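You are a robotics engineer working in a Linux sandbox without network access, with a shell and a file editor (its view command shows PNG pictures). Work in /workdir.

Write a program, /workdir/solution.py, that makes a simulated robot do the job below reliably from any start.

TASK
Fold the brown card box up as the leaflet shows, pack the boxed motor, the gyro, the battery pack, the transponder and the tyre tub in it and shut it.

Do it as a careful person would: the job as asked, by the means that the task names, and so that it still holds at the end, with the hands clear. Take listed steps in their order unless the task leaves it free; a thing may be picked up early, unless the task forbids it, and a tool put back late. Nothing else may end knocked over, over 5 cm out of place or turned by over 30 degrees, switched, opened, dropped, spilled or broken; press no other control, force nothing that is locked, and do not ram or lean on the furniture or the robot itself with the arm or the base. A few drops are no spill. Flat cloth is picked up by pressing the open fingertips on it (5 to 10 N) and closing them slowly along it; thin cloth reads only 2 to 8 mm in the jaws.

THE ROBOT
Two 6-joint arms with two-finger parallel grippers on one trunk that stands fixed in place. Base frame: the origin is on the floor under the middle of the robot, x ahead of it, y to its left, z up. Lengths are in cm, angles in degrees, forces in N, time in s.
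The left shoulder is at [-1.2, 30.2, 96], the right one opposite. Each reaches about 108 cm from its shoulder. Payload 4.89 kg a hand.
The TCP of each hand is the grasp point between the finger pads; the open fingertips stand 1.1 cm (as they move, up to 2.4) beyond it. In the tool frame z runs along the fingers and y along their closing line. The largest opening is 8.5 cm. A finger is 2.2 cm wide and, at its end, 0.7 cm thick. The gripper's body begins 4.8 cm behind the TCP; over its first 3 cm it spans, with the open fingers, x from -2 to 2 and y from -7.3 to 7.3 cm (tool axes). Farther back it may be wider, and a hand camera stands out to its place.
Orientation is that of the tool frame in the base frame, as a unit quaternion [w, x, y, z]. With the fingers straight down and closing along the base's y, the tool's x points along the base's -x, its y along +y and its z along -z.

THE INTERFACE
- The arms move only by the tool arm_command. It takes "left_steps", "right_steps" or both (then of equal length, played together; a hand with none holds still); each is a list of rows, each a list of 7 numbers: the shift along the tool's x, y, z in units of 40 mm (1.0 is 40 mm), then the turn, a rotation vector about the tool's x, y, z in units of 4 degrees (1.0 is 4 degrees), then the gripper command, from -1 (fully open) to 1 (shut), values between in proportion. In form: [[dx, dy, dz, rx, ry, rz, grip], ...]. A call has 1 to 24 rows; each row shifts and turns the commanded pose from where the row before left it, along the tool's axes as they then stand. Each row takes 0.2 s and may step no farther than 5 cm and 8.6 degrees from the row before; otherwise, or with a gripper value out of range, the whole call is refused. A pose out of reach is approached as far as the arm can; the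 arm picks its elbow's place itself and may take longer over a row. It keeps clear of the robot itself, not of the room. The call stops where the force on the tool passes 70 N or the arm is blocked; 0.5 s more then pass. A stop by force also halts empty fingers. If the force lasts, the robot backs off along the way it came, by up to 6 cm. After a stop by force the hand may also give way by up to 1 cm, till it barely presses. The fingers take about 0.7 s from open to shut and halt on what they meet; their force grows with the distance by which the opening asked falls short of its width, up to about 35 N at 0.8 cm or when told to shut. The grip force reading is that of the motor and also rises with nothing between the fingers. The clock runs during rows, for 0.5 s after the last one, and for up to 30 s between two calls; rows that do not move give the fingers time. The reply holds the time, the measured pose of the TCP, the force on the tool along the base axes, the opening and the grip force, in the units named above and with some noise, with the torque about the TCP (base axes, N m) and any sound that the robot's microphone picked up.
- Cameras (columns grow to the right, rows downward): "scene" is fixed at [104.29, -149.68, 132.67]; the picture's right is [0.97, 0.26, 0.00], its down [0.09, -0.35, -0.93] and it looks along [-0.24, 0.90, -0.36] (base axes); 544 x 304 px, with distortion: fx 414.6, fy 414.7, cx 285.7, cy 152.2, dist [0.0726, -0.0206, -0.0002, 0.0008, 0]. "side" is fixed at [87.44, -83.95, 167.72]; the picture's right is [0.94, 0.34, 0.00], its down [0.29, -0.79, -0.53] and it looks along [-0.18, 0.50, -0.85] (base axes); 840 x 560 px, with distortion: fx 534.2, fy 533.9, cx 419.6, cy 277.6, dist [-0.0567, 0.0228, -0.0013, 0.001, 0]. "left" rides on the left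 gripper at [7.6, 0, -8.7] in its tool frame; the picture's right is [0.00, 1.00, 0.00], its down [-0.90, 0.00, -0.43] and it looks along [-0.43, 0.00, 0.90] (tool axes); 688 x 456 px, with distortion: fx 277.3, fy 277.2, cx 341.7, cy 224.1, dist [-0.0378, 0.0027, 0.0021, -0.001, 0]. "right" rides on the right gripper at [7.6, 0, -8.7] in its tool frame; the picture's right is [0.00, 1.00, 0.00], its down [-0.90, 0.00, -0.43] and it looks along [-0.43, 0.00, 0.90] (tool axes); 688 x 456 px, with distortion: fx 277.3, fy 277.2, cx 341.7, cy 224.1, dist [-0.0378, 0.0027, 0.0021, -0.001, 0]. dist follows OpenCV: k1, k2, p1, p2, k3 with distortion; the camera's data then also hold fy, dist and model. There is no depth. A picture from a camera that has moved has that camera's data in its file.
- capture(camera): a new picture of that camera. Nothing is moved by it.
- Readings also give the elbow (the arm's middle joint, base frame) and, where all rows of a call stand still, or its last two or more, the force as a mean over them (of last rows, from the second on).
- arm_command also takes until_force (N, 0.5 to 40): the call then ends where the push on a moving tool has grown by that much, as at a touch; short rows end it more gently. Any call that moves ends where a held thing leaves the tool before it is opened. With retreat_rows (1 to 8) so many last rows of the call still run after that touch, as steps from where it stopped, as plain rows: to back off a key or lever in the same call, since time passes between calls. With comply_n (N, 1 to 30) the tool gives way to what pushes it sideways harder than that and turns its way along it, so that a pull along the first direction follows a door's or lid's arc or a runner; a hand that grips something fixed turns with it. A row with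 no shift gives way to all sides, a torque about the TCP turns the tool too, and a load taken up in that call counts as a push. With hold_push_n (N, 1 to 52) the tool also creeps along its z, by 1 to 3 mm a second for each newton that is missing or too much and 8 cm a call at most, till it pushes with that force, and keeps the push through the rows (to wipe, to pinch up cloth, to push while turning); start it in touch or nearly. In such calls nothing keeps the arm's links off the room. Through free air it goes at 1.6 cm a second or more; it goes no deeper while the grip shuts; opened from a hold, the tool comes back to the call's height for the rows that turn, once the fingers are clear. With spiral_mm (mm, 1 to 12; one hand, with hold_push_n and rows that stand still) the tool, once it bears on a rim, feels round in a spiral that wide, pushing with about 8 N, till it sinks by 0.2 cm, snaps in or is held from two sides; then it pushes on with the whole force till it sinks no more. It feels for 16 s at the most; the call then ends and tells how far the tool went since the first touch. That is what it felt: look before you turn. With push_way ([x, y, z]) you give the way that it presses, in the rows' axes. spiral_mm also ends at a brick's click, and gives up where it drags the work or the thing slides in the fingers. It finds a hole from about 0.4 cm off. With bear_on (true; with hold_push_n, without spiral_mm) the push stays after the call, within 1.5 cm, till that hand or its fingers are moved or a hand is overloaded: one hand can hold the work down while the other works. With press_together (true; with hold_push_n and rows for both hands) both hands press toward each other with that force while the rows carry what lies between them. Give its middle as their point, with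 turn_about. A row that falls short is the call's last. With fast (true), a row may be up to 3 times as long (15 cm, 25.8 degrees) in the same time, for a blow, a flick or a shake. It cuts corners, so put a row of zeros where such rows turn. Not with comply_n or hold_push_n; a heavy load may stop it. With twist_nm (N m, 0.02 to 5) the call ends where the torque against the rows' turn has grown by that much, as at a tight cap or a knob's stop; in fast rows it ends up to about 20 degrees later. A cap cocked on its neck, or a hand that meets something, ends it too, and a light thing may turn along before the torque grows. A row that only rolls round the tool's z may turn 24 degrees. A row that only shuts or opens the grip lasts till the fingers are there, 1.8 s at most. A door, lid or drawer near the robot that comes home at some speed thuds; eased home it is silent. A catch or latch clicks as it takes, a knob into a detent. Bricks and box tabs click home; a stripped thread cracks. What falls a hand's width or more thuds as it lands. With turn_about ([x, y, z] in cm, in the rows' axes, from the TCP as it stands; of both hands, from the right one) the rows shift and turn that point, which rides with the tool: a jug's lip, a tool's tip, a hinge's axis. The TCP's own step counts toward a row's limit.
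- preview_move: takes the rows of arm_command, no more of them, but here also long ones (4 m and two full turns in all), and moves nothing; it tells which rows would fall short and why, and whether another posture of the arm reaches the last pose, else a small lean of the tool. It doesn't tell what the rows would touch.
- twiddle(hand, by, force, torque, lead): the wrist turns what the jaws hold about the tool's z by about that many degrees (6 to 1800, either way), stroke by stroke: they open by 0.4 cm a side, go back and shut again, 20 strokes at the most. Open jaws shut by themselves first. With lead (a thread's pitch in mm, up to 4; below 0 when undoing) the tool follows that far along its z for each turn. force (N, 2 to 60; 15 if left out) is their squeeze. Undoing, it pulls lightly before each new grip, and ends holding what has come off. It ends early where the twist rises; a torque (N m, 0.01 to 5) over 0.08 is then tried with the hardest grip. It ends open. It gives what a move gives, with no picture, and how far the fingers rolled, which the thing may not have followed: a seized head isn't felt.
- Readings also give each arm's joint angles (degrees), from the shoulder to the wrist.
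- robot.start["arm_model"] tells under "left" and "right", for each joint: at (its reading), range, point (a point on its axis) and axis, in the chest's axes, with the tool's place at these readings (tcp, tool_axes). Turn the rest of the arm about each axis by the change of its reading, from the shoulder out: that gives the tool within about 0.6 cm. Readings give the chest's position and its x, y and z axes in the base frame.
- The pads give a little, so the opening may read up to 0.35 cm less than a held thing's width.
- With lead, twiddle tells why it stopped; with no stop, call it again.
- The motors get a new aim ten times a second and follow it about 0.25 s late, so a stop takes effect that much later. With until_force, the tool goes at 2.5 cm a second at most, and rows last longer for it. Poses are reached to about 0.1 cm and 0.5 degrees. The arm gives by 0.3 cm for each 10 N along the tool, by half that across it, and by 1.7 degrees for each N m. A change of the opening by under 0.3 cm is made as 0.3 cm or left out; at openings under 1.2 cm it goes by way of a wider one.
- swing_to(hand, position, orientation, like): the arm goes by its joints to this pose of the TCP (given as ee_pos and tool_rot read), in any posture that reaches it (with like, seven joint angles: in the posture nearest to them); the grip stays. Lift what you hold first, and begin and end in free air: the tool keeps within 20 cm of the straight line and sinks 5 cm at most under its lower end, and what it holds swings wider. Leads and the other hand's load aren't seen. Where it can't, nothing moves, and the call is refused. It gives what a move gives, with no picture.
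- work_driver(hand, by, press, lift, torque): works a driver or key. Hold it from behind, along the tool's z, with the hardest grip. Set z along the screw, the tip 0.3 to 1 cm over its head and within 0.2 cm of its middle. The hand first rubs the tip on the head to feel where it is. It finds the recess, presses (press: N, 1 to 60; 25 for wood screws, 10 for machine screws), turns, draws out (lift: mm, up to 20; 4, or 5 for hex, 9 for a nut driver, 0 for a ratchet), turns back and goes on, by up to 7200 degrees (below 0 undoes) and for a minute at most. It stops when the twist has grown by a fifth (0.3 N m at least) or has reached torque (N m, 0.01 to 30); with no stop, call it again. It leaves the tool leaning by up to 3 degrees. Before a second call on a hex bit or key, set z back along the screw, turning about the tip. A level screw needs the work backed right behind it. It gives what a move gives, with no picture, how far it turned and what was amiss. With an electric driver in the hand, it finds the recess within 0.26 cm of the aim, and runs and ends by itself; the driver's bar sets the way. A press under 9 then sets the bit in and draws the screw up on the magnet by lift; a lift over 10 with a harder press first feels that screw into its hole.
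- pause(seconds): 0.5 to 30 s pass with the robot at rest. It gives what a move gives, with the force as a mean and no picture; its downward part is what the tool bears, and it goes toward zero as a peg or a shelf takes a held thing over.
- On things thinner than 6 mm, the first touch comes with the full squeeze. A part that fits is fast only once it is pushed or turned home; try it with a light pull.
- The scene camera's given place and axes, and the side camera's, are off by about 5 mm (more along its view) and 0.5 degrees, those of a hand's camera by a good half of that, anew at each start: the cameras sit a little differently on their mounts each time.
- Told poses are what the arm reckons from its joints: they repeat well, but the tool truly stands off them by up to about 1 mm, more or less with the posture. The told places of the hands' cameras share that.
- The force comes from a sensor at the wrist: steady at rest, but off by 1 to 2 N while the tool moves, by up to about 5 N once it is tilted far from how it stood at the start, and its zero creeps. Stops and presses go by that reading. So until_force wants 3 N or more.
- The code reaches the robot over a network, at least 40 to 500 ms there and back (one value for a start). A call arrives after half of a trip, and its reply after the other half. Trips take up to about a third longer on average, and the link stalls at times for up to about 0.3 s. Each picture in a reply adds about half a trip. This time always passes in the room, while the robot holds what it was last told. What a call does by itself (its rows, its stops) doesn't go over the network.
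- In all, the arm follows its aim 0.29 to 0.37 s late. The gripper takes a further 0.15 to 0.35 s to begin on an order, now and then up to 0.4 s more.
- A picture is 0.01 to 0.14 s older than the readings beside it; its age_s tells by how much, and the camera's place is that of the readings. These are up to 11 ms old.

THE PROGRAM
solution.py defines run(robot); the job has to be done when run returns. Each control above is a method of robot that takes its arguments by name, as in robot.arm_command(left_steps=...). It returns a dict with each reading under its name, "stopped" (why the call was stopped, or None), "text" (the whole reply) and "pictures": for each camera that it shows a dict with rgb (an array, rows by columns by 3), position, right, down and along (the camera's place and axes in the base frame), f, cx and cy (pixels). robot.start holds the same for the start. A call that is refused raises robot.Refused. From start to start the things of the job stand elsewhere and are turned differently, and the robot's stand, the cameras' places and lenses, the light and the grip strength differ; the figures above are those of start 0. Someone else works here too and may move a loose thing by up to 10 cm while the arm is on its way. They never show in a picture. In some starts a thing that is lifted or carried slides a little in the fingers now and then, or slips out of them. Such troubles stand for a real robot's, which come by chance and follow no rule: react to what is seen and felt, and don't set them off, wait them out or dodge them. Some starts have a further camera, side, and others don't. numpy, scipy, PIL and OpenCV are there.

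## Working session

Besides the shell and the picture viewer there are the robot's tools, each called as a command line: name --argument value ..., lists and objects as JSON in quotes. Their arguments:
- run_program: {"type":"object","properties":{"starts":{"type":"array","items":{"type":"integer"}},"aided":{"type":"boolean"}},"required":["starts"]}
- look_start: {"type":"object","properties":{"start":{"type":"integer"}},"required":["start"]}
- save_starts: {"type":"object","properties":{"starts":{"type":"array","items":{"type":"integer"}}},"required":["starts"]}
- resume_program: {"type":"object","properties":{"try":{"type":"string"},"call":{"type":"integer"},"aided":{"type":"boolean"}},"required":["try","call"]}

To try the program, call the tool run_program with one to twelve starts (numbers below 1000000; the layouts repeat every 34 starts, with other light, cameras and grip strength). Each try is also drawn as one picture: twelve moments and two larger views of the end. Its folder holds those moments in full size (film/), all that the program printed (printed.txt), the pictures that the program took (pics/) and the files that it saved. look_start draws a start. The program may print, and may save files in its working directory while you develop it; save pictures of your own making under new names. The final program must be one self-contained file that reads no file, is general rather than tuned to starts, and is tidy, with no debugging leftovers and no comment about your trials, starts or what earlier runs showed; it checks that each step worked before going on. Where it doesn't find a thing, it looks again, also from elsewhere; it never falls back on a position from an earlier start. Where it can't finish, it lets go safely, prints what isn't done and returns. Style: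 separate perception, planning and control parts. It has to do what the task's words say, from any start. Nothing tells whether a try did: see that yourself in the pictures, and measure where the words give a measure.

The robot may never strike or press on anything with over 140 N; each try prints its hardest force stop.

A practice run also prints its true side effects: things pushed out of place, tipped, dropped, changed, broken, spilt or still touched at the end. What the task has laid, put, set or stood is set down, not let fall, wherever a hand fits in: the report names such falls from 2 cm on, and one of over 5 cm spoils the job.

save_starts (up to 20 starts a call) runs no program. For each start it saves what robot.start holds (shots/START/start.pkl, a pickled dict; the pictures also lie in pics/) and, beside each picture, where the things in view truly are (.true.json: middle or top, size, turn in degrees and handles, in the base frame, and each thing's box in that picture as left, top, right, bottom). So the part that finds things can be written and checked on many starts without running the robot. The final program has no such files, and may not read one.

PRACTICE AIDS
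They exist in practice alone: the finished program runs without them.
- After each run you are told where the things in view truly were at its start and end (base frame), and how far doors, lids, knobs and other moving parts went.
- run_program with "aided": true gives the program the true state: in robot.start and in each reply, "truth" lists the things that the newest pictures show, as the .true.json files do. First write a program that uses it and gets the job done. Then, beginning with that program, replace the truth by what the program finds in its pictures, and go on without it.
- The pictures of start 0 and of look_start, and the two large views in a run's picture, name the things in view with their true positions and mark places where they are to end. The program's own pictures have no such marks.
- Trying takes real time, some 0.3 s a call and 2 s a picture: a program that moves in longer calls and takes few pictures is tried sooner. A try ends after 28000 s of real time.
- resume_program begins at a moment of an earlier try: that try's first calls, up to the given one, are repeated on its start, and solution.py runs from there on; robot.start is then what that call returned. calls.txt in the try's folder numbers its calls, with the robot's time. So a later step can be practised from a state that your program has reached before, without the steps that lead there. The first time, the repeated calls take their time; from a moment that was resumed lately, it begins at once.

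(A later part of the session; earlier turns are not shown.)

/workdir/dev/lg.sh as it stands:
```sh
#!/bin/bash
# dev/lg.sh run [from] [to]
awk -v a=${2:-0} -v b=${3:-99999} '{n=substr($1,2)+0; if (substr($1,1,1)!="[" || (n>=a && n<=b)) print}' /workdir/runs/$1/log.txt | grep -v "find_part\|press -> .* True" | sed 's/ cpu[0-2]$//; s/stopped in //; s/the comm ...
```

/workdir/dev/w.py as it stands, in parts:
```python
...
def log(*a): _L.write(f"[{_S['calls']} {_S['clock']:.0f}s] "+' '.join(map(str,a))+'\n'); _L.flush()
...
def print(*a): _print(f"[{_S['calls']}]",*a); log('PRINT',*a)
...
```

```bash
cd /workdir; cat src/e_strokes.py; cat src/b_box.py
```

```text
# ======================================================================================
# Planning: the strokes that fold the card, in the box's frame
# ======================================================================================

RAMP = 6.0
ROW_TIME, SETTING_TIME = 0.2, 2.6
FREE_HEIGHT = 10.0


def dwell(point, seconds=0.8):
    """The hand stays at the point till the fingers have followed, or a crease has taken its set."""
    return [point] * round(seconds / ROW_TIME)


class Crease:
    """The upright plane across a crease, with coordinates (out from the crease, up from the table)."""

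    def __init__(self, name, length):
        self.origin, self.outward, self.length = PANELS[name].hinge * (1, 1, 0), PANELS[name].outward, length

    def face(self, angle, radius):
        """The point of the panel's outer face at this radius."""
        return np.array([radius * cos(angle) + CREASE_HEIGHT * sin(angle),
                         CREASE_HEIGHT * (1 - cos(angle)) + radius * sin(angle)])

    def pad(self, point, lean=RAMP, width=OPEN, finger=1):
        """The end of the outer (1) or inner (-1) finger's pad at a point, with the hand leaning outward."""
        return fingertip_at(self.origin + point[0] * self.outward + point[1] * Z,
                            -Z * cos(lean) - self.outward * sin(lean), self.outward, width, finger)

    def shut_fingers(self, point, lean):
        """The middle of the shut fingers' end at a point, with their flat side toward the crease."""
        return fingertip_at(self.origin + point[0] * self.outward + point[1] * Z,
                            -Z * cos(lean) - self.outward * sin(lean), np.cross(self.outward, Z), 0.0)

    def lift(self, bite=0.4, to=52.0):
        """The pad, pressed on the edge that lies on the table, takes it up by friction; then it leaves the edge."""
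        angles = np.linspace(0, to, 9)[1:]
        return ([self.pad(self.face(angle, self.length - depth)) for angle, depth in zip(angles, [bite] + [0.5] * 7)],
                [self.pad(self.face(angle, self.length + 0.9)) for angle in (to - 10, to / 2)])

    def behind(self, angle, lean=RAMP, width=OPEN, ahead=0.2, overlap=1.4):
        """The pad lies behind the raised panel: at first on its edge, then with its end on the face."""
        if angle >= 90 - lean:
            return self.pad(self.face(angle, self.length - overlap), lean, width)
        point = self.face(angle, self.length) - overlap * np.array([sin(lean), cos(lean)]) - (ahead, 0)
        return self.pad((point[0], max(point[1], 0.25 + 0.8 * sin(lean))), lean, width)

    def push_over(self, to):
        """The pad pushes the raised panel over and lets it spring back."""
        def behind(angle):
            return self.behind(angle, width=np.interp(angle, (90, 120), (OPEN, 4.0)))

        over = [behind(angle) for angle in np.linspace(10, to, int(to / 8))]
        back = [behind(angle) for angle in np.linspace(to, 60, 6)[1:]]
        clear = self.pad(self.face(55, self.length + 1.0))
        return [self.behind(10, ahead=-0.8), *over, *dwell(over[-1], SETTING_TIME), *back, clear, clear.shifted(6 * Z)]


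def ear_stroke(side, end, to=163.0):
    """One finger backs the side while the other sweeps the ear round and pinches it to the side."""
    sign, way = SIDES[side], ENDS[end]
    reach, height = 3.8, 3.2
    apex = np.array([sign * (SIDE_X + 0.25), way * EAR_Y, height])

    def jaws(angle, off=0.0, wider=0.0):
        half = (180 - angle) / 2
        inside = -sign * X * sin(half) - way * Y * cos(half)
        depth = reach * cos(half) - PAD_HALF_WIDTH - CREASE_HEIGHT * sin(half) - off
        return fingertip_at(apex + depth * inside, -Z, np.cross(Z, inside),
                            min(OPEN, 2 * reach * sin(half) + CARD * cos(half) + wider))

    start = jaws(0, off=3.4)
    sweep = [jaws(angle) for angle in np.linspace(0, to, 17)]
    back = [jaws(angle) for angle in (135, 110)] + [jaws(90, off=0.6, wider=2.5)]
    rise = (FREE_HEIGHT - height) * Z
    return [start.shifted(rise), start, *sweep, *dwell(sweep[-1], SETTING_TIME), *back, back[-1].shifted(rise)]


FRONT_CREASE = Crease("front", TOP_Y - WALL_Y + CREASE_HEIGHT)


def roll_over_stroke(start=10.0):
    """One finger stands the front wall up, and the other turns the inner wall down over the ears."""
    wall = TOP_Y - WALL_Y

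    def jaws(roll):
        outer = FRONT_CREASE.face(90, wall - np.interp(roll, (90, 160), (1.2, 4.1)))
        crease = (CREASE_HEIGHT + wall) * Y[:2] + (INNER_Y - TOP_Y) * heading(90 + min(roll, 90))[:2]
        inner = crease + FRONT_CREASE.face(90 + roll, np.interp(roll, (110, 150), (3.7, 4.25))) - (0, CREASE_HEIGHT)
        span = inner - outer
        return FRONT_CREASE.pad(outer, bearing((-span[0], span[1])), np.linalg.norm(span))

    stand_up = [FRONT_CREASE.behind(angle, np.interp(angle, (40, 88), (30, 48)), overlap=1.2)
                for angle in np.linspace(start, 88, 10)]
    return [FRONT_CREASE.behind(start, 30, ahead=-2.0), *stand_up, *(jaws(roll) for roll in (55, *range(70, 151, 10)))]


def pinch_stroke():
    """The pads reach down to the floor and draw the inner wall's edge along it till its tabs stand over their slots."""
    return [point for out, height, lean, width in (
        (0.25, 1.5, 0, 3.6), (0.25, 0.35, 0, 3.6), (0.15, 0.35, 0, 2.6), (0.2, 0.5, 4, 2.0),
        (0.3, 0.8, 7, 1.1), (0.3, 1.0, 4, 0.0), (0.2, 1.05, 0, 0.0))
        for point in dwell(FRONT_CREASE.pad((out, height), lean, width))]


BACK_CREASE = Crease("back", FLAP_Y - WALL_Y + CREASE_HEIGHT)
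TUCKING_BACK = 84.0


def lid_point(back, lid, radius):
    """The point of the lid's outer face at this radius from its crease, in the plane of the back crease."""
    return (LID_Y - WALL_Y) * heading(back)[:2] + BACK_CREASE.face(back + lid, radius)


def on_lid(back, lid, radius, off=0.0, lean=50.0):
    """The open hand leans back, with the end of its upper finger on the lid."""
    angle = back + lid
    off += FINGER_THICKNESS * max(0.0, sin(angle + lean))
    return BACK_CREASE.pad(lid_point(back, lid, radius) + off * heading(angle - 90)[:2], lean,
                           np.interp(angle, (16, 70), (0.0, OPEN)), finger=-1)


def astride_lid(back, slope):
    """One finger backs the back wall while the other bears on the lid; slope is how far the lid has turned in all."""
    behind = BACK_CREASE.face(back, WALL_HEIGHT - 1.1)
    spans = np.array([lid_point(back, slope - back, radius) - behind for radius in np.linspace(6, 9, 31)])
    span = [np.interp(OPEN, np.linalg.norm(spans, axis=1), part) for part in spans.T]
    return BACK_CREASE.pad(behind, bearing((-span[0], span[1])))


def lower_lid_stroke():
    start = on_lid(12, 2, 12.8, off=1.0)
    rise = [on_lid(back, 4, np.interp(back, (56, 86), (12.6, 10.5))) for back in np.linspace(16, 86, 8)]
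    over = [on_lid(90, lid, radius) for lid, radius in ((10, 9.9), (20, 8.8), (30, 7.7), (38, 7.6))]
    return [start.shifted(5 * Y + 9 * Z), start.shifted(3 * Y + Z), start, *rise, *over,
            astride_lid(90, 136), astride_lid(90, 145)]


def flap_point(back, lid, flap, radius):
    """The point of the flap's outer face at this radius from its crease, in the plane of the back crease."""
    return ((LID_Y - WALL_Y) * heading(back) + (FLAP_Y - LID_Y) * heading(back + lid))[:2] + BACK_CREASE.face(
        back + lid + flap, radius)


def lid_lift_stroke(flap, to=55.0):
    """The fingers take the lid by its flap and lift it, a little taut, so that the back crease gives."""
    def holding(angle, width=0.0):
        slope = angle + flap - 0.2 * angle
        tip = (FLAP_Y - WALL_Y + min(0.12, angle / 30)) * heading(angle) + 1.8 * heading(slope)
        return fingertip_at(BACK_CREASE.origin + tip[0] * Y + (tip[1] + CREASE_HEIGHT) * Z,
                            -Y * cos(slope) - Z * sin(slope), Y, width)

    rest = sprung_back(to)
    return [holding(0, 4.0).drawn_back(5.0).shifted(4 * Z), holding(0, 4.0).drawn_back(4.0), holding(0, 4.0),
            *dwell(holding(0)), *(holding(angle) for angle in np.linspace(0, to, 8)), holding((to + rest) / 2),
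            holding(rest), *dwell(holding(rest, 4.0)), holding(rest, 4.0).drawn_back(6.0)]


def on_flap(slope, flap, radius, lean, off=0.0):
    """The shut fingers, leaning forward, with their inner edge on the flap's outer face."""
    edge = flap_point(TUCKING_BACK, slope - TUCKING_BACK, flap, radius) + off * heading(slope + flap - 90)[:2]
    return FRONT_CREASE.shut_fingers(np.array([-2 * WALL_Y - edge[0], edge[1]]) + PAD_HALF_WIDTH * heading(-lean)[:2], lean)


def on_front_wall(lean):
    return FRONT_CREASE.shut_fingers((0.1, 5.5), lean)


def tuck_strokes(lean):
    """The paths of the hand that lowers the lid and, in step, of that which leaves the front wall to tuck the flap in."""
    hold, back = on_front_wall(lean), TUCKING_BACK
    ready, tucked = on_flap(156, 42, 3.3, lean, off=1.3), on_flap(167, 105, 2.1, lean)
    waiting, away = ready.shifted(-2.5 * Y), tucked.shifted(3 * Z - 5 * Y)
    shares = np.linspace(0.25, 1, 4)
    rows = [(90, 145, hold.shifted(0.6 * Z)), (90, 145, hold.shifted(Z - 5 * Y)), (90, 145, waiting),
            (88, 150, waiting), (back, 157, waiting), (back, 157, ready)]
    rows += [(back, 157, on_flap(156, flap, radius, lean))
             for flap, radius in zip(np.linspace(53, 107, 6), np.linspace(3.3, 2.8, 6))]
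    rows += [(back, 157 + 12 * share, on_flap(156 + 11 * share, 107 - 2 * share, 2.8 - 0.7 * share, lean)) for share in shares]
    rows += [(back + 3 * share, 169 + 6 * share, tucked.shifted(-2.5 * share ** 2 * Y)) for share in shares]
    rows += [(87, 175, away), (89, 178, away), (90, 183, away), (90, 183, away)]
    leave = [astride_lid(90, 181).shifted(0.6 * Y + up * Z) for up in (0.6, 6)]
    return [astride_lid(*row[:2]) for row in rows] + leave, [row[2] for row in rows] + [away] * 2


@dataclass(eq=False)
class Step:
    """A step of the leaflet: one hand holds a panel down while the other folds another with the stroke.

    passes are folds that the card goes through on the way, result those at which it should come to rest, and
    outcomes all at which it may. With a crease, the panel is first lifted off the table by its edge, under a
    push of press. pinch is a stroke that follows till the tabs lock, and again the step to take after a half success.
    looks is how many pictures it takes to be sure of the result.
    """
    title: str
    panel: str
    stroke: list
    passes: list
    result: dict
    outcomes: list = None
    tolerance: float = 13.0
    held: str = "floor"
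    crease: Crease = None
    press: float = 9.0
    wide: float = 0.8
    pace: float = 0.6
    pinch: list = ()
    again: "Step" = None
    looks: int = 1

    def __post_init__(self):
        self.outcomes = self.outcomes or [{self.panel: angle} for angle in range(-34 if "ear" in self.panel else 0, 114, 2)]

    @cached_property
    def path(self):
        if not self.crease:
            return [*self.stroke, *self.pinch]
        return [*(self.crease.pad((self.crease.length + self.wide, height)) for height in (FREE_HEIGHT, 0.7)),
                *itertools.chain(*self.crease.lift()), *self.stroke, *self.pinch]

    def is_done(self, folds):
        return all(abs(folds[name] - angle) < self.tolerance for name, angle in self.result.items() if name in folds)


def edge_fold(title, name, length, to, result, **options):
    crease = Crease(name, length)
    passes = [{name: angle} for angle in (0, 90, min(to, 155))]
    return Step(title, name, crease.push_over(to), passes, result, crease=crease, **options)


def side_step(side):
    def folds(angle):
        return {side: angle, **{f"{side} {end} ear": np.interp(angle, (66, 80), (0, -29)) for end in ENDS}}

    return edge_fold(f"fold the {side} side up", side, SIDE_EDGE - SIDE_X, 166, folds(84),
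                     outcomes=[folds(angle) for angle in range(0, 100, 2)])


def ear_step(side, end):
    ear = f"{side} {end} ear"
    passes = [{side: 88, ear: angle} for angle in (0, 90, 130, 163)]
    return Step(f"turn the {ear} in", ear, ear_stroke(side, end), passes, {ear: 93}, pace=0.5)


def locking_step():
    def folds(*rows):
        return [dict(zip(("front", "top", "inner"), row)) for row in rows]

    locked, = folds((90, 83, 96))
    outcomes = folds(*((front, top, 0) for front in range(0, 90, 11) for top in (15, 48, 81)),
                     *((87, 97, inner) for inner in (10, 25, 40, 55)), (25, 40, 70), (50, 70, 55))
    again = roll_over_stroke(35)
    step = Step("roll the front wall over the ears", "front", [again[0].shifted(FREE_HEIGHT * Z), *again],
                folds((50, 81, 0), (90, 80, 4), (90, 90, 50)), {**locked, **dict.fromkeys(SIDES, 90)},
                outcomes, pace=0.5, pinch=pinch_stroke())
    return replace(step, stroke=roll_over_stroke(), crease=FRONT_CREASE, press=10.0, wide=3.0, again=step)


FOLDING = [
    *(side_step(side) for side in SIDES),
    *(ear_step(side, end) for end in ENDS for side in SIDES),
    edge_fold("crease the top of the front wall", "top", INNER_END - TOP_Y, 156, {"top": 81}, press=6.0),
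    locking_step(),
    *(edge_fold(f"fold the {side} wing up", f"{side} wing", WING_EDGE - WING_X, 178, {f"{side} wing": 95}, held="lid")
      for side in SIDES),
    edge_fold("fold the flap up", "flap", FLAP_END - FLAP_Y, 108, {"flap": 55}, held="lid"),
]
RAISING = Step("raise the lid", "back", lid_lift_stroke(55), [{"back": angle} for angle in (0, 30, 55)], {"back": 16},
               tolerance=7.0, held="top", pace=1.2)
SHUT = {"back": 88, "lid": 94, "flap": 84}
LID_STATES = [
    *({"back": 87, "lid": lid, "flap": 89} for lid in range(70, 93, 2)),
    *({"back": back, "lid": lid, "flap": 55} for back in range(12, 44, 2) for lid in (0, 4, 8)),
    *({"back": back, "lid": lid, "flap": 55} for back in range(44, 55, 2) for lid in range(0, 57, 2)),
]
SHUTTING = Step("shut the box", "back", lower_lid_stroke(), [], SHUT, [SHUT, *LID_STATES],
                tolerance=7.5, held="top", pace=0.8, looks=2)
CLOSING = [RAISING, SHUTTING]
WALL_LEANS = (25, 15, 35)
HOLD_SPOTS = {"floor": list(itertools.product((-5, 0, 5), (-3.5, 0, 3.5))),
              "lid": list(itertools.product((-4, 0, 4), (16, 19, 22)))}
# ======================================================================================
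# Model of the box and of the parts
# ======================================================================================
# The box's frame lies on the table under the middle of its floor: y points to the lid and
# x to the right side. Panels are given as they lie in the flat blank.

CARD = 0.3
CREASE_HEIGHT = CARD / 2
SIDE_X, SIDE_EDGE = 9.65, 14.8
EAR_Y, EAR_END = 7.07, 13.05
WALL_Y, WALL_HEIGHT = 7.4, 5.12
TOP_Y, INNER_Y, INNER_END = 12.5, 13.2, 18.2
LID_Y, FLAP_Y, FLAP_END = 12.52, 26.3, 30.6
WING_X, WING_EDGE = 9.2, 13.6


@dataclass
class Panel:
    """The panel hangs on its parent by a crease through hinge and lies beyond it toward outward."""
    parent: str
    hinge: np.ndarray
    outward: np.ndarray
    outline: list

    @cached_property
    def axis(self):
        return np.cross(self.outward, Z)

    @cached_property
    def rim(self):
        """Points along the outline, halfway through the card, with the outline's direction at each."""
        return border([(x, y, CREASE_HEIGHT) for x, y in self.outline], 0.6)

    @cached_property
    def free_rim(self):
        points, directions = self.rim
        free = (points - self.hinge) @ self.outward > 0.6
        return points[free], directions[free]

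    @cached_property
    def dots(self):
        """Points spread over the panel."""
        corners = np.float32(self.outline)
        spans = [np.linspace(low + 0.3, high - 0.3, 2 + int((high - low) / 3.5))
                 for low, high in zip(corners.min(0), corners.max(0))]
        return np.array([(x, y, CREASE_HEIGHT) for x, y in itertools.product(*spans)
                         if cv2.pointPolygonTest(corners, (float(x), float(y)), True) > 0.2])


def box_panels():
    def panel(parent, x, y, outward, outline):
        return Panel(parent, np.array([x, y, CREASE_HEIGHT]), outward, outline)

    def strip(half_width, start, end, end_half_width=None):
        last = end_half_width or half_width
        return [(-half_width, start), (half_width, start), (last, end), (-last, end)]

    panels = {
        "floor": panel(None, 0, 0, X, strip(SIDE_X, -WALL_Y, WALL_Y)),
        "front": panel("floor", 0, -WALL_Y, -Y, strip(SIDE_X, -WALL_Y, -TOP_Y)),
        "top": panel("front", 0, -TOP_Y, -Y, strip(9.35, -TOP_Y, -INNER_Y)),
        "inner": panel("top", 0, -INNER_Y, -Y, strip(9.35, -INNER_Y, -INNER_END, 9.1)),
        "back": panel("floor", 0, WALL_Y, Y, strip(SIDE_X, WALL_Y, LID_Y)),
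        "lid": panel("back", 0, LID_Y, Y, strip(WING_X, LID_Y, FLAP_Y)),
        "flap": panel("lid", 0, FLAP_Y, Y, strip(8.8, FLAP_Y, FLAP_END, 7.6)),
    }
    for side, sign in SIDES.items():
        panels[side] = panel("floor", sign * SIDE_X, 0, sign * X, [
            (sign * x, y) for x, y in ((SIDE_X, -EAR_Y), (SIDE_EDGE, -EAR_Y), (SIDE_EDGE, EAR_Y), (SIDE_X, EAR_Y))])
        for end, way in ENDS.items():
            panels[f"{side} {end} ear"] = panel(side, sign * SIDE_X, way * EAR_Y, way * Y, [
                (sign * x, way * y) for x, y in ((10.1, EAR_Y), (14.7, EAR_Y), (14.55, 11.1), (13.4, EAR_END),
                                                 (10.1, EAR_END))])
        panels[f"{side} wing"] = panel("lid", sign * WING_X, 21, sign * X, [
            (sign * x, y) for x, y in ((WING_X, 12.9), (11.7, 14.5), (WING_EDGE, 17.8), (WING_EDGE, 24.05),
                                       (WING_X, 25.75))])
    return panels


SIDES = {"left": -1, "right": 1}
ENDS = {"front": -1, "back": 1}
PANELS = box_panels()


def hanging_on(name):
    """The panel and all that turn with it."""
    return [name] + [below for child, panel in PANELS.items() if panel.parent == name for below in hanging_on(child)]


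def sprung_back(folded):
    """The angle at which a crease rests after it was folded so far."""
    return max(0.0, 0.58 * (folded - 8))


@dataclass
class Box:
    """Where the box stands, how far each crease is folded, and the places, in its frame, of the parts in it."""
    place: np.ndarray
    folds: dict = field(default_factory=dict)
    load: dict = field(default_factory=dict)

    @property
    def is_locked(self):
        return self.folds.get("inner", 0) > 45

    def folded(self, folds):
        return replace(self, folds={**self.folds, **folds})

    def at(self, place):
        return replace(self, place=place)

    def dots(self):
        motions = self.motions()
        return np.concatenate([carry(motions[name], panel.dots) for name, panel in PANELS.items()])

    def rim(self):
        motions = self.motions()
        return np.concatenate([carry(motions[name], panel.rim[0][::2]) for name, panel in PANELS.items()])

    def motions(self):
        """For each panel, what takes it from the flat blank's axes to the base frame."""
        motions = {None: self.place}
        for name, panel in PANELS.items():
            motions[name] = motions[panel.parent] @ swing(panel.hinge, panel.axis, self.folds.get(name, 0.0))
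        return motions

    def blocks(self, without=()):
        motions = self.motions()
        return [block(motions[name], (*np.min(panel.outline, 0), 0), (*np.max(panel.outline, 0), CARD))
                for name, panel in PANELS.items() if name not in without]

    def load_blocks(self, without=None):
        return [part.block(self.place @ place) for part, place in self.load.items() if part != without]


@dataclass(frozen=True)
class Part:
    """A thing to pack: its length, width and height, the range of its hue and how vivid it is at least."""
    name: str
    size: tuple
    hues: tuple
    vividness: float
    is_round: bool = False

    @cached_property
    def corners(self):
        if self.is_round:
            foot = [self.size[0] / 2 * heading(angle) for angle in range(0, 360, 20)]
        else:
            foot = [np.multiply(self.size, (x, y, 0)) / 2 for x in (-1, 1) for y in (-1, 1)]
        return np.concatenate([foot, foot + self.size[2] * Z])

    @cached_property
    def waist(self):
        """Points round the part and in its middle, at half its height."""
        hull = cv2.convexHull(np.float32(self.corners[:, :2]))[:, 0]
        return np.array([(x, y, self.size[2] / 2) for x, y in [(0, 0), *hull, *border(hull, 1.0)[0]]])

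    def outline(self, grown):
        """Points round the part's foot, so far outside it."""
        if self.is_round:
            return np.array([(self.size[0] / 2 + grown) * heading(angle) for angle in range(0, 360, 15)])
        return border((np.multiply(self.size, (0.5, 0.5, 0)) + (grown, grown, 0)) * [(1, 1, 0), (-1, 1, 0), (-1, -1, 0), (1, -1, 0)], 0.6)[0]

    def matched(self, place, like):
        """The same place, turned as near to like as the part's symmetry allows."""
        angle = 0.0 if self.is_round else wrapped(bearing(place[:3, 0]) - bearing(like[:3, 0]), 180)
        return pose(place[:3, 3], turn(Z, angle) @ like[:3, :3])

    def block(self, place):
        return block(place, self.corners.min(0), self.corners.max(0))


PARTS = (Part("boxed motor", (4.8, 3.0, 2.4), (182, 215), 0.65), Part("gyro", (4.2, 3.2, 2.0), (12, 37), 0.8),
         Part("battery pack", (5.0, 2.6, 2.5), (130, 181), 0.33), Part("transponder", (4.6, 2.8, 2.0), (230, 285), 0.45),
         Part("tyre tub", (4.4, 4.4, 2.3), (41, 66), 0.55, is_round=True))
```

```bash
cd /workdir; W=200 dev/lg.sh 070_start22 | head -90
```

```text
[6 16s] calibrate -> n4 True boxerr [-0.01 -0.18] -0.1{left: (([-0.04,  0.08, -0.19]), ([ 0.06, -0.02, -0.16])), right: (([0.01, 0.15, 0.21]), ([-0.23,  0.14, -0.06]))}
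[6 16s] survey -> boxerr [-0.01 -0.18] -0.1 at (52.4,16.9,90) boxed motor err [ 0.17 -0.07] -7; gyro err [0.31 0.2 ] 13; battery pack err [0.3  0.05] 3; transponder err [0.22 0.06] 1; tyre tub err [ 0
[6 16s] plan_place -> 13 steps (46.0,13.5,90) cpu20
[8 49s] carry_out ======== transponder left lean 0 h5.0 (11.0,17.0,57) > (7.0,23.0,57) {}
[12 58s] grip -> left 0.0 got 2.59
[15 66s] STOP row 8 (left hand): the force on the tool changed by as much as was asked; {left: ([ 0., -0.,  1.])}
[16 67s] grip -> left 3.6 got 3.55
[18 70s] carry_out -> transponder err [0.23 0.04] 0
[18 70s] slide right from (52.4,16.9,90)
[20 75s] check_place -> right boxerr [-0.01 -0.18] -0.1
[26 86s] STOP row 3 (right hand): the held thing left the tool; {right: ([-0., -0.,  0.])}
[29 90s] slide -> (47.3,14.0,90)boxerr [ 0.11 -0.18] 0.1
[29 90s] slide right from (47.3,14.0,90)
[31 93s] check_place -> right boxerr [ 0.11 -0.18] 0.1
[39 107s] slide -> (46.4,13.7,90)boxerr [ 0.15 -0.19] 0.1
[50 136s] calibrate -> n4 True boxerr [ 0.11 -0.17] 0.3{left: (([-0.02, -0.04, -0.1 ]), ([-0.07, -0.11, -0.07])), right: (([0.07, 0.24, 0.32]), ([-0.13,  0.1 ,  0.04]))}
[50 136s] settle_in -> boxerr [ 0.11 -0.17] 0.3 cpu26
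[50 136s] take_up ======== fold the left side up
[53 146s] check_place -> left boxerr [ 0.11 -0.17] 0.3
[61 164s] check_place -> right boxerr [ 0.11 -0.17] 0.3
[63 168s] take_up -> right rolled False hold [6.12 4.15 2.95] lean 32
[67 174s] feel_level -> None
[74 189s] lift_edge -> felt [0.34 0.  ]
[85 231s] fold_state -> {left: 84, left front ear: -29, left back ear: -29} n1 truth {left side: 84, left back ear: -31, left front ear: -31}
[85 231s] fold_state -> {left: 84, left front ear: -29, left back ear: -29} n1 truth {left side: 84, left back ear: -31, left front ear: -31}
[85 231s] check_fold -> boxerr [ 0.08 -0.06] 0.2
[85 231s] take_up ======== fold the right side up
[90 248s] check_place -> left boxerr [ 0.08 -0.06] 0.2
[97 263s] check_place -> right boxerr [ 0.08 -0.06] 0.2
[99 266s] take_up -> right rolled True hold [-4.14  4.99  2.8 ] lean 45
[102 271s] feel_level -> -0.017
[107 283s] lift_edge -> felt [ 0.06 -0.  ]
[119 331s] fold_state -> {right: 98, right front ear: -29, right back ear: -29} n1 truth {left side: 84, right side: 82, left back ear: -31, right back ear: -20, left front ear: -31, right front ear: 
[119 331s] fold_state -> {right: 98, right front ear: -29, right back ear: -29} n1 truth {left side: 84, right side: 82, left back ear: -31, right back ear: -20, left front ear: -31, right front ear: 
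[123 344s] fold_state -> {right: 82, right front ear: -29, right back ear: -29} n2 truth {right side: 82, right back ear: -20, right front ear: -20}
[123 344s] fold_state -> {right: 82, right front ear: -29, right back ear: -29} n2 truth {right side: 82, right back ear: -20, right front ear: -20}
[123 344s] check_fold -> boxerr [ 0.12 -0.13] 0.1
[123 344s] take_up ======== turn the left front ear in
[126 354s] check_place -> left boxerr [ 0.12 -0.13] 0.1
[133 368s] check_place -> right boxerr [ 0.12 -0.13] 0.1
[135 372s] take_up -> right rolled False hold [5.   3.5  2.74] lean 0
[144 403s] fold_state -> {left front ear: 94} n1 truth {right side: 82, left front ear: 94, left side: 85, right back ear: -20, right front ear: -20, left back ear: -31}
[144 403s] fold_state -> {left front ear: 94} n1 truth {right side: 82, left front ear: 94, left side: 85, right back ear: -20, right front ear: -20, left back ear: -31}
[144 403s] check_fold -> boxerr [ 0.13 -0.11] 0.2
[144 403s] take_up ======== turn the right front ear in
[148 417s] check_place -> left boxerr [ 0.13 -0.11] 0.2
[155 433s] check_place -> right boxerr [ 0.13 -0.25] 0.2
[157 436s] take_up -> right rolled True hold [-4.35  4.62  2.95] lean 32
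[167 471s] fold_state -> {right front ear: 94} n1 truth {right front ear: 94, right side: 83, right back ear: -20, left front ear: 94, left side: 85}
[167 471s] fold_state -> {right front ear: 94} n1 truth {right front ear: 94, right side: 83, right back ear: -20, left front ear: 94, left side: 85}
[167 471s] check_fold -> boxerr [ 0.14 -0.24] 0.1
[167 471s] take_up ======== turn the left back ear in
[170 481s] check_place -> left boxerr [ 0.14 -0.24] 0.1
[177 494s] check_place -> right boxerr [ 0.14 -0.24] 0.1
[179 498s] take_up -> right rolled False hold [5.   3.5  2.74] lean 0
[188 527s] fold_state -> {left back ear: 96} n1 truth {left back ear: 94, right side: 83, right back ear: -20, right front ear: 94, left side: 85, left front ear: 94}
[188 527s] fold_state -> {left back ear: 92} n1 truth {left back ear: 94, right side: 83, right back ear: -20, right front ear: 94, left side: 85, left front ear: 94}
[188 527s] check_fold -> boxerr [ 0.1  -0.24] 0.2
[188 527s] take_up ======== turn the right back ear in
[190 534s] check_place -> left boxerr [ 0.1  -0.24] 0.2
[197 547s] check_place -> right boxerr [ 0.1  -0.24] 0.2
[199 550s] take_up -> right rolled True hold [-1.49  0.86  2.8 ] lean 45
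[209 586s] fold_state -> {right back ear: 94} n1 truth {right back ear: 92, right side: 83, right front ear: 94, left back ear: 94, left side: 85}
[209 586s] fold_state -> {right back ear: 92} n1 truth {right back ear: 92, right side: 83, right front ear: 94, left back ear: 94, left side: 85}
[209 586s] check_fold -> boxerr [ 0.09 -0.13] 0.2 cpu4
[209 586s] take_up ======== crease the top of the front wall
[212 595s] check_place -> left boxerr [ 0.09 -0.13] 0.2
[220 613s] check_place -> right boxerr [ 0.16 -0.2 ] 0.2
[222 616s] take_up -> right rolled False hold [0.   4.79 2.74] lean 32
[225 621s] feel_level -> -0.002
[232 636s] lift_edge -> felt [ 0.   -0.09]
[241 665s] fold_state -> {top: 82} n1 truth {left front ear: 94, left side: 85, left back ear: 94, inner wall: 2, right front ear: 94, front wall: 1, wall top: 82, right back ear: 91, right side: 83}
[241 665s] fold_state -> {top: 82} n1 truth {left front ear: 94, left side: 85, left back ear: 94, inner wall: 2, right front ear: 94, front wall: 1, wall top: 82, right back ear: 91, right side: 83}
[241 665s] check_fold -> boxerr [ 0.07 -0.08] 0.1
[241 665s] take_up ======== roll the front wall over the ears
[243 671s] check_place -> left boxerr [ 0.07 -0.08] 0.1
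[250 684s] check_place -> right boxerr [ 0.14 -0.15] 0.1
[252 687s] take_up -> right rolled False hold [1.12 4.15 2.95] lean 32
[255 692s] feel_level -> 0.2471
[260 704s] lift_edge -> felt [ 0.   -0.07]
[263 717s] STOP row 4 (right hand): the held thing left the tool; {right: ([-1., -0.,  4.])}
[268 731s] TXT heard: click, click
[268 731s] grip -> right 3.6 got 3.6
[269 733s] pinch_home -> True
[274 744s] fold_state -> {front: 90, top: 83, inner: 96, left: 90, right: 90} n1 truth {wall top: 84, left side: 90, left back ear: 93, left front ear: 90, inner wall: 96, front wall: 90, right back e
[274 744s] fold_state -> {front: 90, top: 83, inner: 96, left: 90, right: 90} n1 truth {wall top: 84, left side: 90, left back ear: 93, left front ear: 90, inner wall: 96, front wall: 90, right back e
[274 744s] check_fold -> boxerr [0.11 0.03] 0.3
[274 744s] take_up ======== fold the left wing up
[277 751s] check_place -> left boxerr [0.11 0.03] 0.3
[285 773s] check_place -> right boxerr [ 0.04 -0.05] 0.3
```

```bash
cd /workdir; for r in runs/070_* runs/068_*; do b=$(basename $r); echo "== $b"; awk '/take_up ========/{t=$0; sub(/.*======== /,"",t)} /feel_level ->/{fl=$5} /lift_edge ->/{ok++; s=s" ["t": "fl" "$6$7$8"]"} /lift_edge TROUBLE/{print "   FAIL", $1, t, "level", fl}' $r/log.txt; done
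```

```text
== 070_start14
   FAIL [313 fold the left wing up level 0.0484
== 070_start16
   FAIL [114 fold the right side up level 0.0346
   FAIL [362 fold the right wing up level -0.031
== 070_start17
== 070_start19
   FAIL [87 fold the left side up level None
   FAIL [124 fold the left side up level None
   FAIL [177 fold the right side up level 0.0671
== 070_start21
   FAIL [108 fold the right side up level -0.106
   FAIL [261 crease the top of the front wall level -0.092
   FAIL [326 roll the front wall over the ears level 0.5934
== 070_start22
   FAIL [298 fold the left wing up level None
   FAIL [336 fold the left wing up level None
   FAIL [372 fold the left wing up level None
   FAIL [407 fold the left wing up level None
   FAIL [442 fold the left wing up level None
   FAIL [477 fold the left wing up level None
== 070_start23
   FAIL [95 fold the right side up level -0.085
   FAIL [310 fold the left wing up level None
   FAIL [343 fold the left wing up level None
== 070_start24
== 070_start25
   FAIL [289 fold the left wing up level 0.0196
== 070_start27
   FAIL [105 fold the right side up level 0.0771
== 070_start29
== 070_start45
   FAIL [103 fold the right side up level 0.0659
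   FAIL [303 fold the left wing up level None
   FAIL [360 fold the right wing up level 0.0209
   FAIL [415 fold the flap up level 0.0434
== 068_start0
== 068_start10
   FAIL [65 fold the left side up level -0.01
   FAIL [103 fold the left side up level 0.05
== 068_start11
   FAIL [97 fold the left side up level -0.01
   FAIL [363 fold the left wing up level 0.22
== 068_start12
   FAIL [71 fold the left side up level 0.05
   FAIL [109 fold the left side up level 0.05
   FAIL [358 fold the left wing up level -0.02
   FAIL [397 fold the left wing up level -0.03
== 068_start13
== 068_start20
   FAIL [315 fold the left wing up level -0.03
   FAIL [411 fold the flap up level 0.00
== 068_start26
== 068_start3
== 068_start6
   FAIL [106 fold the right side up level -0.02
   FAIL [316 fold the left wing up level -0.03
== 068_start7
   FAIL [120 fold the right side up level -0.01
   FAIL [339 fold the left wing up level 0.00
   FAIL [376 fold the left wing up level -0.00
```

```bash
cd /workdir; W=170 dev/lg.sh 070_start22 285 340; grep -h "press ->" runs/070_start22/log.txt | sed -n 1,60p | cut -c1-90 | awk '{printf "%s %s %s %s; ", $1,$5,$8,$10}'
```

```text
[285 773s] check_place -> right boxerr [ 0.04 -0.05] 0.3
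[287 776s] take_up -> right rolled False hold [ 5.12 18.35  2.95] lean 32
[291 783s] feel_level -> None
[298 797s] lift_edge TROUBLE the edge slipped off the finger
[298 797s] PRINT Mishap: the edge slipped off the finger.
[305 815s] fold_state -> {left wing: 28} n1 truth {left back ear: 93, left side: 90, right back ear: 91, wall top: 84, left front ear: 90}
[305 815s] fold_state -> {left wing: 2} n1 truth {left back ear: 93, left side: 90, right back ear: 91, wall top: 84, left front ear: 90}
[309 828s] fold_state -> {left wing: 4} n2 truth {right back ear: 91, right side: 90, wall top: 84, right front ear: 90, inner wall: 96, front wall: 90, left back ear: 93
[309 828s] fold_state -> {left wing: 0} n2 truth {right back ear: 91, right side: 90, wall top: 84, right front ear: 90, inner wall: 96, front wall: 90, left back ear: 93
[309 828s] check_fold TROUBLE the card has not stayed as it should on trying to fold the left wing up
[309 828s] PRINT Mishap: the card has not stayed as it should on trying to fold the left wing up.
[313 836s] survey -> boxerr [ 0.06 -0.26] 0.3 at (46.8,13.8,90) gyro err [0.31 0.2 ] 13; battery pack err [0.3  0.05] 3; tyre tub err [ 0.08 -0.26] 63; transponder err [ 
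[313 836s] take_up ======== fold the left wing up
[316 850s] check_place -> left boxerr [ 0.06 -0.26] 0.3
[323 864s] check_place -> right boxerr [ 0.06 -0.26] 0.3
[325 868s] take_up -> right rolled False hold [ 5.12 18.35  2.95] lean 32
[329 874s] feel_level -> None
[336 889s] lift_edge TROUBLE the edge slipped off the finger
[336 889s] PRINT Mishap: the edge slipped off the finger.
[24 right 15.0 13.0; [35 right 15.0 14.0; [58 left 30.0 30.0; [71 right 9.0 8.9; [72 right 9.0 7.5; [95 left 30.0 28.1; [105 right 9.0 9.5; [131 left 30.0 29.1; [153 left 30.0 29.2; [175 left 30.0 29.0; [195 left 30.0 29.3; [217 left 30.0 26.9; [230 right 6.0 5.9; [248 left 30.0 29.1; [258 right 10.0 9.5; [281 left 30.0 30.3; [295 right 9.0 10.4; [296 right 9.0 9.8; [320 left 30.0 30.3; [333 right 9.0 10.0; [334 right 9.0 9.7; [357 left 30.0 29.8; [369 right 9.0 10.3; [370 right 9.0 9.7; [393 left 30.0 28.2; [404 right 9.0 9.6; [405 right 9.0 8.6; [428 left 30.0 29.6; [439 right 9.0 10.0; [440 right 9.0 9.3; [463 left 30.0 30.2; [474 right 9.0 9.6; [475 right 9.0 9.5; 
```

```bash
cd /workdir; cat > dev/ef.py <<'E'
import re,sys,glob
for r in sorted(sum([glob.glob(f'/workdir/runs/{a}*') for a in sys.argv[1:]],[])):
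    L=open(r+'/log.txt').read().split('\n'); t=None
    for i,l in enumerate(L):
        if 'take_up ========' in l: t=l.split('======== ')[1]; pr=[]; fl=None
        if 'feel_level ->' in l: fl=l.split('-> ')[1].split()[0]; pr=[]
        if 'press ->' in l and t: pr.append(l.split('got ')[1].split()[0])
        if 'take_up ->' in l: who=l.split('-> ')[1][:18]
        if 'lift_edge TROUBLE' in l or ('lift_edge ->' in l and '-a' in sys.argv):
            nx=[m for m in L[i:i+14] if 'fold_state' in m]
            print(r.split('/')[-1], l.split(']')[0][1:], t[:24], who,'level',fl,pr, l.split('lift_edge')[1][:30], nx[0].split('-> ')[1].split(' n')[0][:30] if nx else '')
E
python dev/ef.py 070 068
```

```text
068_start10 65 168s fold the left side up right rolled False level -0.01 ['2.6']  TROUBLE the finger does not m {'left': 0, 'left front ear': 
068_start10 103 260s fold the left side up right rolled False level 0.05 ['1.7']  TROUBLE the finger does not m {'left': 8, 'left front ear': 
068_start11 97 300s fold the left side up right rolled True  level -0.01 ['1.6']  TROUBLE the finger does not m {'left': 4, 'left front ear': 
068_start11 363 1018s fold the left wing up right rolled False level None ['27.0', '7.1']  TROUBLE the finger does not m {'left wing': 6}
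068_start12 71 185s fold the left side up right rolled False level 0.05 ['2.1']  TROUBLE the finger does not m {'left': 8, 'left front ear': 
068_start12 109 277s fold the left side up right rolled False level 0.05 ['4.0']  TROUBLE the finger does not m {'left': 2, 'left front ear': 
068_start12 358 965s fold the left wing up left rolled True h level -0.02 ['1.7']  TROUBLE the finger does not m {'left wing': 36}
068_start12 397 1061s fold the left wing up left rolled True h level -0.03 ['0.9']  TROUBLE the finger does not m {'left wing': 0}
068_start20 315 854s fold the left wing up right rolled False level -0.03 ['8.3']  TROUBLE the edge slipped off  {'left wing': 22}
068_start20 411 1108s fold the flap up right rolled False level 0.00 ['9.6']  TROUBLE the edge slipped off  {'flap': 12}
068_start6 106 264s fold the right side up right rolled True  level -0.02 ['7.5']  TROUBLE the edge slipped off  {'right': 26, 'right front ear
068_start6 316 820s fold the left wing up right rolled False level -0.03 ['3.7']  TROUBLE the finger does not m {'left wing': 0}
068_start7 120 314s fold the right side up right rolled True  level -0.01 ['9.1']  TROUBLE the edge slipped off  {'right': 14, 'right front ear
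068_start7 339 892s fold the left wing up right rolled False level 0.00 ['3.1']  TROUBLE the finger does not m {'left wing': 0}
068_start7 376 982s fold the left wing up right rolled False level -0.00 ['8.0']  TROUBLE the edge slipped off  {'left wing': 2}
070_start14 313 878s fold the left wing up left rolled True h level 0.0484 ['8.2']  TROUBLE the edge slipped off  {'left wing': 0}
070_start16 114 305s fold the right side up right rolled True  level 0.0346 ['8.7']  TROUBLE the edge slipped off  {'right': 18, 'right front ear
070_start16 362 1043s fold the right wing up left rolled False  level -0.031 ['8.9']  TROUBLE the edge slipped off  {'right wing': 18}
070_start19 87 230s fold the left side up right rolled False level None ['7.6', '9.6']  TROUBLE the edge slipped off  {'left': 8, 'left front ear': 
070_start19 124 323s fold the left side up right rolled False level None ['9.7', '9.1']  TROUBLE the edge slipped off  {'left': 28, 'left front ear':
070_start19 177 472s fold the right side up right rolled True  level 0.0671 ['8.0']  TROUBLE the edge slipped off  {'right': 26, 'right front ear
070_start21 108 295s fold the right side up right rolled True  level -0.106 ['9.2']  TROUBLE the edge slipped off  {'right': 24, 'right front ear
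070_start21 261 738s crease the top of the fr right rolled False level -0.092 ['7.6']  TROUBLE the finger does not m {'top': 14}
070_start21 326 906s roll the front wall over right rolled False level 0.5934 ['8.5']  TROUBLE the edge slipped off  {'front': 0, 'top': 81, 'inner
070_start22 298 797s fold the left wing up right rolled False level None ['10.4', '9.8']  TROUBLE the edge slipped off  {'left wing': 28}
070_start22 336 889s fold the left wing up right rolled False level None ['10.0', '9.7']  TROUBLE the edge slipped off  {'left wing': 0}
070_start22 372 979s fold the left wing up right rolled False level None ['10.3', '9.7']  TROUBLE the edge slipped off  {'left wing': 0}
070_start22 407 1067s fold the left wing up right rolled False level None ['9.6', '8.6']  TROUBLE the edge slipped off  {'left wing': 0}
070_start22 442 1157s fold the left wing up right rolled False level None ['10.0', '9.3']  TROUBLE the edge slipped off  {'left wing': 0}
070_start22 477 1247s fold the left wing up right rolled False level None ['9.6', '9.5']  TROUBLE the edge slipped off  {'left wing': 0}
070_start23 95 242s fold the right side up right rolled True  level -0.085 ['9.6']  TROUBLE the edge slipped off  {'right': 14, 'right front ear
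070_start23 310 835s fold the left wing up right rolled False level None ['9.2', '8.9']  TROUBLE the edge slipped off  {'left wing': 6}
070_start23 343 915s fold the left wing up right rolled False level None ['8.4', '8.3']  TROUBLE the edge slipped off  {'left wing': 30}
070_start25 289 776s fold the left wing up right rolled True  level 0.0196 ['8.6']  TROUBLE the edge slipped off  {'left wing': 6}
070_start27 105 280s fold the right side up right rolled True  level 0.0771 ['10.2']  TROUBLE the edge slipped off  {'right': 26, 'right front ear
070_start45 103 288s fold the right side up left rolled False  level 0.0659 ['10.0']  TROUBLE the edge slipped off  {'right': 24, 'right front ear
070_start45 303 847s fold the left wing up right rolled False level None ['8.5', '8.9']  TROUBLE the edge slipped off  {'left wing': 10}
070_start45 360 1010s fold the right wing up right rolled False level 0.0209 ['10.1']  TROUBLE the edge slipped off  {'right wing': 10}
070_start45 415 1160s fold the flap up right rolled False level 0.0434 ['8.8']  TROUBLE the edge slipped off  {'flap': 8}
```

```bash
cd /workdir; cat dev/e13.py dev/res.py; grep -n "def fingertip_at" -A16 src/c_arm.py
```

```text
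def _le(s,hand,crease,place,rolled,press):
    def go(points,**o): s.arms.follow(hand,placed(points,place,rolled),**o)
    out=place[:3,:3]@crease.outward; L=crease.length
    def rd(): 
        f=s.arms.force(hand)-unl; d=(s.arms.place(hand)-placed([crease.pad((L,0))],place,rolled)[0].place)[:3,3]
        return f"(x{d@out:.2f} z{d[2]:.2f} F{f@out:.1f} {f[2]:.1f})"
    b=_S['truth']['brown card box']; tp=pose([*b['centre'][:2],74],turn(Z,b['yaw']))
    log('inside true',s.room.inside(carry(tp,crease.origin+L*crease.outward)),'believed',s.room.inside(carry(place,crease.origin+L*crease.outward)))
    go([crease.pad((L+.7,.8))],step=1.0,wait=2); unl=s.arms.settle(hand)
    go([crease.pad((L-2,.8))],step=1.0); o=[]
    for h in (.4,.3,.2,.1,0,-.1): go([crease.pad((L-2,h))],step=.3,wait=3); o.append(f"h{h}"+rd())
    log('card',*o)
    go([crease.pad((L-2,.8)),crease.pad((L+.7,.8))],step=1.0)
    for h in (.1,.04,-.02,-.08,-.16):
        go([crease.pad((L+.6,h))],step=.3,wait=2); o=[rd()]
        for x in (.2,0,-.15,-.3,-.45,-.6):
            go([crease.pad((L+x,h))],step=.15,wait=3); o.append(rd())
        log('h',h,*o)
        go([crease.pad((L+.6,h))],step=.3)
    raise SystemExit
Hands.lift_edge=_le
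"""dev/res.py run call nsteps_done [dx dy dyaw] [stop_after_n] -> dev/_res.py"""
from tl import *
import re
run,call,done=sys.argv[1],int(sys.argv[2]),int(sys.argv[3]); err=eval(sys.argv[4]) if len(sys.argv)>4 else (0,0,0); stop=int(sys.argv[5]) if len(sys.argv)>5 else 99
st=int(run.split('start')[1]); room=trueroom(st); state={}
chain=[run]
while os.path.exists(f'/workdir/runs/{chain[0]}/parent'): chain.insert(0,open(f'/workdir/runs/{chain[0]}/parent').read().split()[0])
mo={}
for k,r in enumerate(chain):
    off=int(open(f'/workdir/runs/{r}/parent').read().split()[1]) if k else 0
    lim=int(open(f'/workdir/runs/{chain[k+1]}/parent').read().split()[1]) if k+1<len(chain) else call
    for l in open(f'/workdir/runs/{r}/truth.jsonl'):
        n,T=json.loads(l)
        if n<=lim:
            for t in T: state[t['name']]=t
    for c,t,q in re.findall(r"'(left|right)': \(array\(\[(.*?)\]\), array\(\[(.*?)\]\)",open(f'/workdir/runs/{r}/log.txt').read()): mo[c]=mount(eval(t),eval(q)).tolist()
C=callpics(chain[0]); c=int(re.findall(r'\[(\d+) \d+s\] calibrate',open(f'/workdir/runs/{chain[0]}/log.txt').read())[-1]); warm={k:float(v) for k,v in usual_warmths([pic(C[n]) for n in C if n<=c][-4:],room).items()}
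P=lambda n:pose([*state[n]['centre'][:2],74],turn(Z,state[n]['yaw']))
box=moved_on_table(P('brown card box'),-np.array(err,float))
parts={p.name:P(p.name).tolist() for p in PARTS}
open('/workdir/dev/_res.py','w').write(f'''
_S['calls']={call}
find_room=lambda p:Room(np.array({room.table.tolist()}),np.array({room.leaflet.tolist()}))
_ji2=Job.__init__
def _ji3(s,robot):
    robot.start.setdefault('pictures',{{}}); _ji2(s,robot); s.mounts={{c:np.array(M) for c,M in {mo}.items()}}
    folds={{}}
    for step in s.steps[:{done}]: folds.update(step.result)
    s.box=Box(np.array({box.tolist()}),folds); s.steps=s.steps[{done}:]; s.warmths={warm}
    for p in PARTS:
        M=np.array({parts}[p.name]); R=np.linalg.inv(s.box.place)@M
        if abs(R[0,3])<9 and abs(R[1,3])<7: s.box.load[p]=shifted(R,CARD*Z)
        else: s.loose[p]=M
Job.__init__=_ji3
Job.settle_in=lambda s:None
_fold=Job.fold
def _fold2(s):
    if len(FOLDING)+2-len(s.steps)>={stop}: raise SystemExit
    _fold(s)
Job.fold=_fold2
_run2=run
def run(robot):
    open('parent','w').write('{run} {call}')
    try: _run2(robot)
    except SystemExit: pass
''')
50:def fingertip_at(point, along, closing, width, finger=0):
51-    """Puts the end of one pad (finger 1 or -1), or the middle between them (0), at a point."""
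52-    rotation = frame(along, closing)
53-    return Waypoint(pose(point - rotation @ [0, finger * width / 2, tip_length(width)], rotation), width)
54-
55-
56-def refined_together(paths, step, angle):
57-    """Paths of one length, with waypoints added in step so that none lies farther than step or angle from the last."""
58-    results = [[path[0]] for path in paths]
59-    for index in range(len(paths[0]) - 1):
60-        legs = [path[index:index + 2] for path in paths]
61-        count = int(np.max([np.divide(gap(start.place, end.place), (step, angle)) for start, end in legs]) - 1e-6) + 1
62-        for result, (start, end) in zip(results, legs):
63-            result += [Waypoint(blend(start.place, end.place, share), start.width + share * (end.width - start.width))
64-                       for share in np.arange(1, count) / count] + [end]
65-    return results
66-
```

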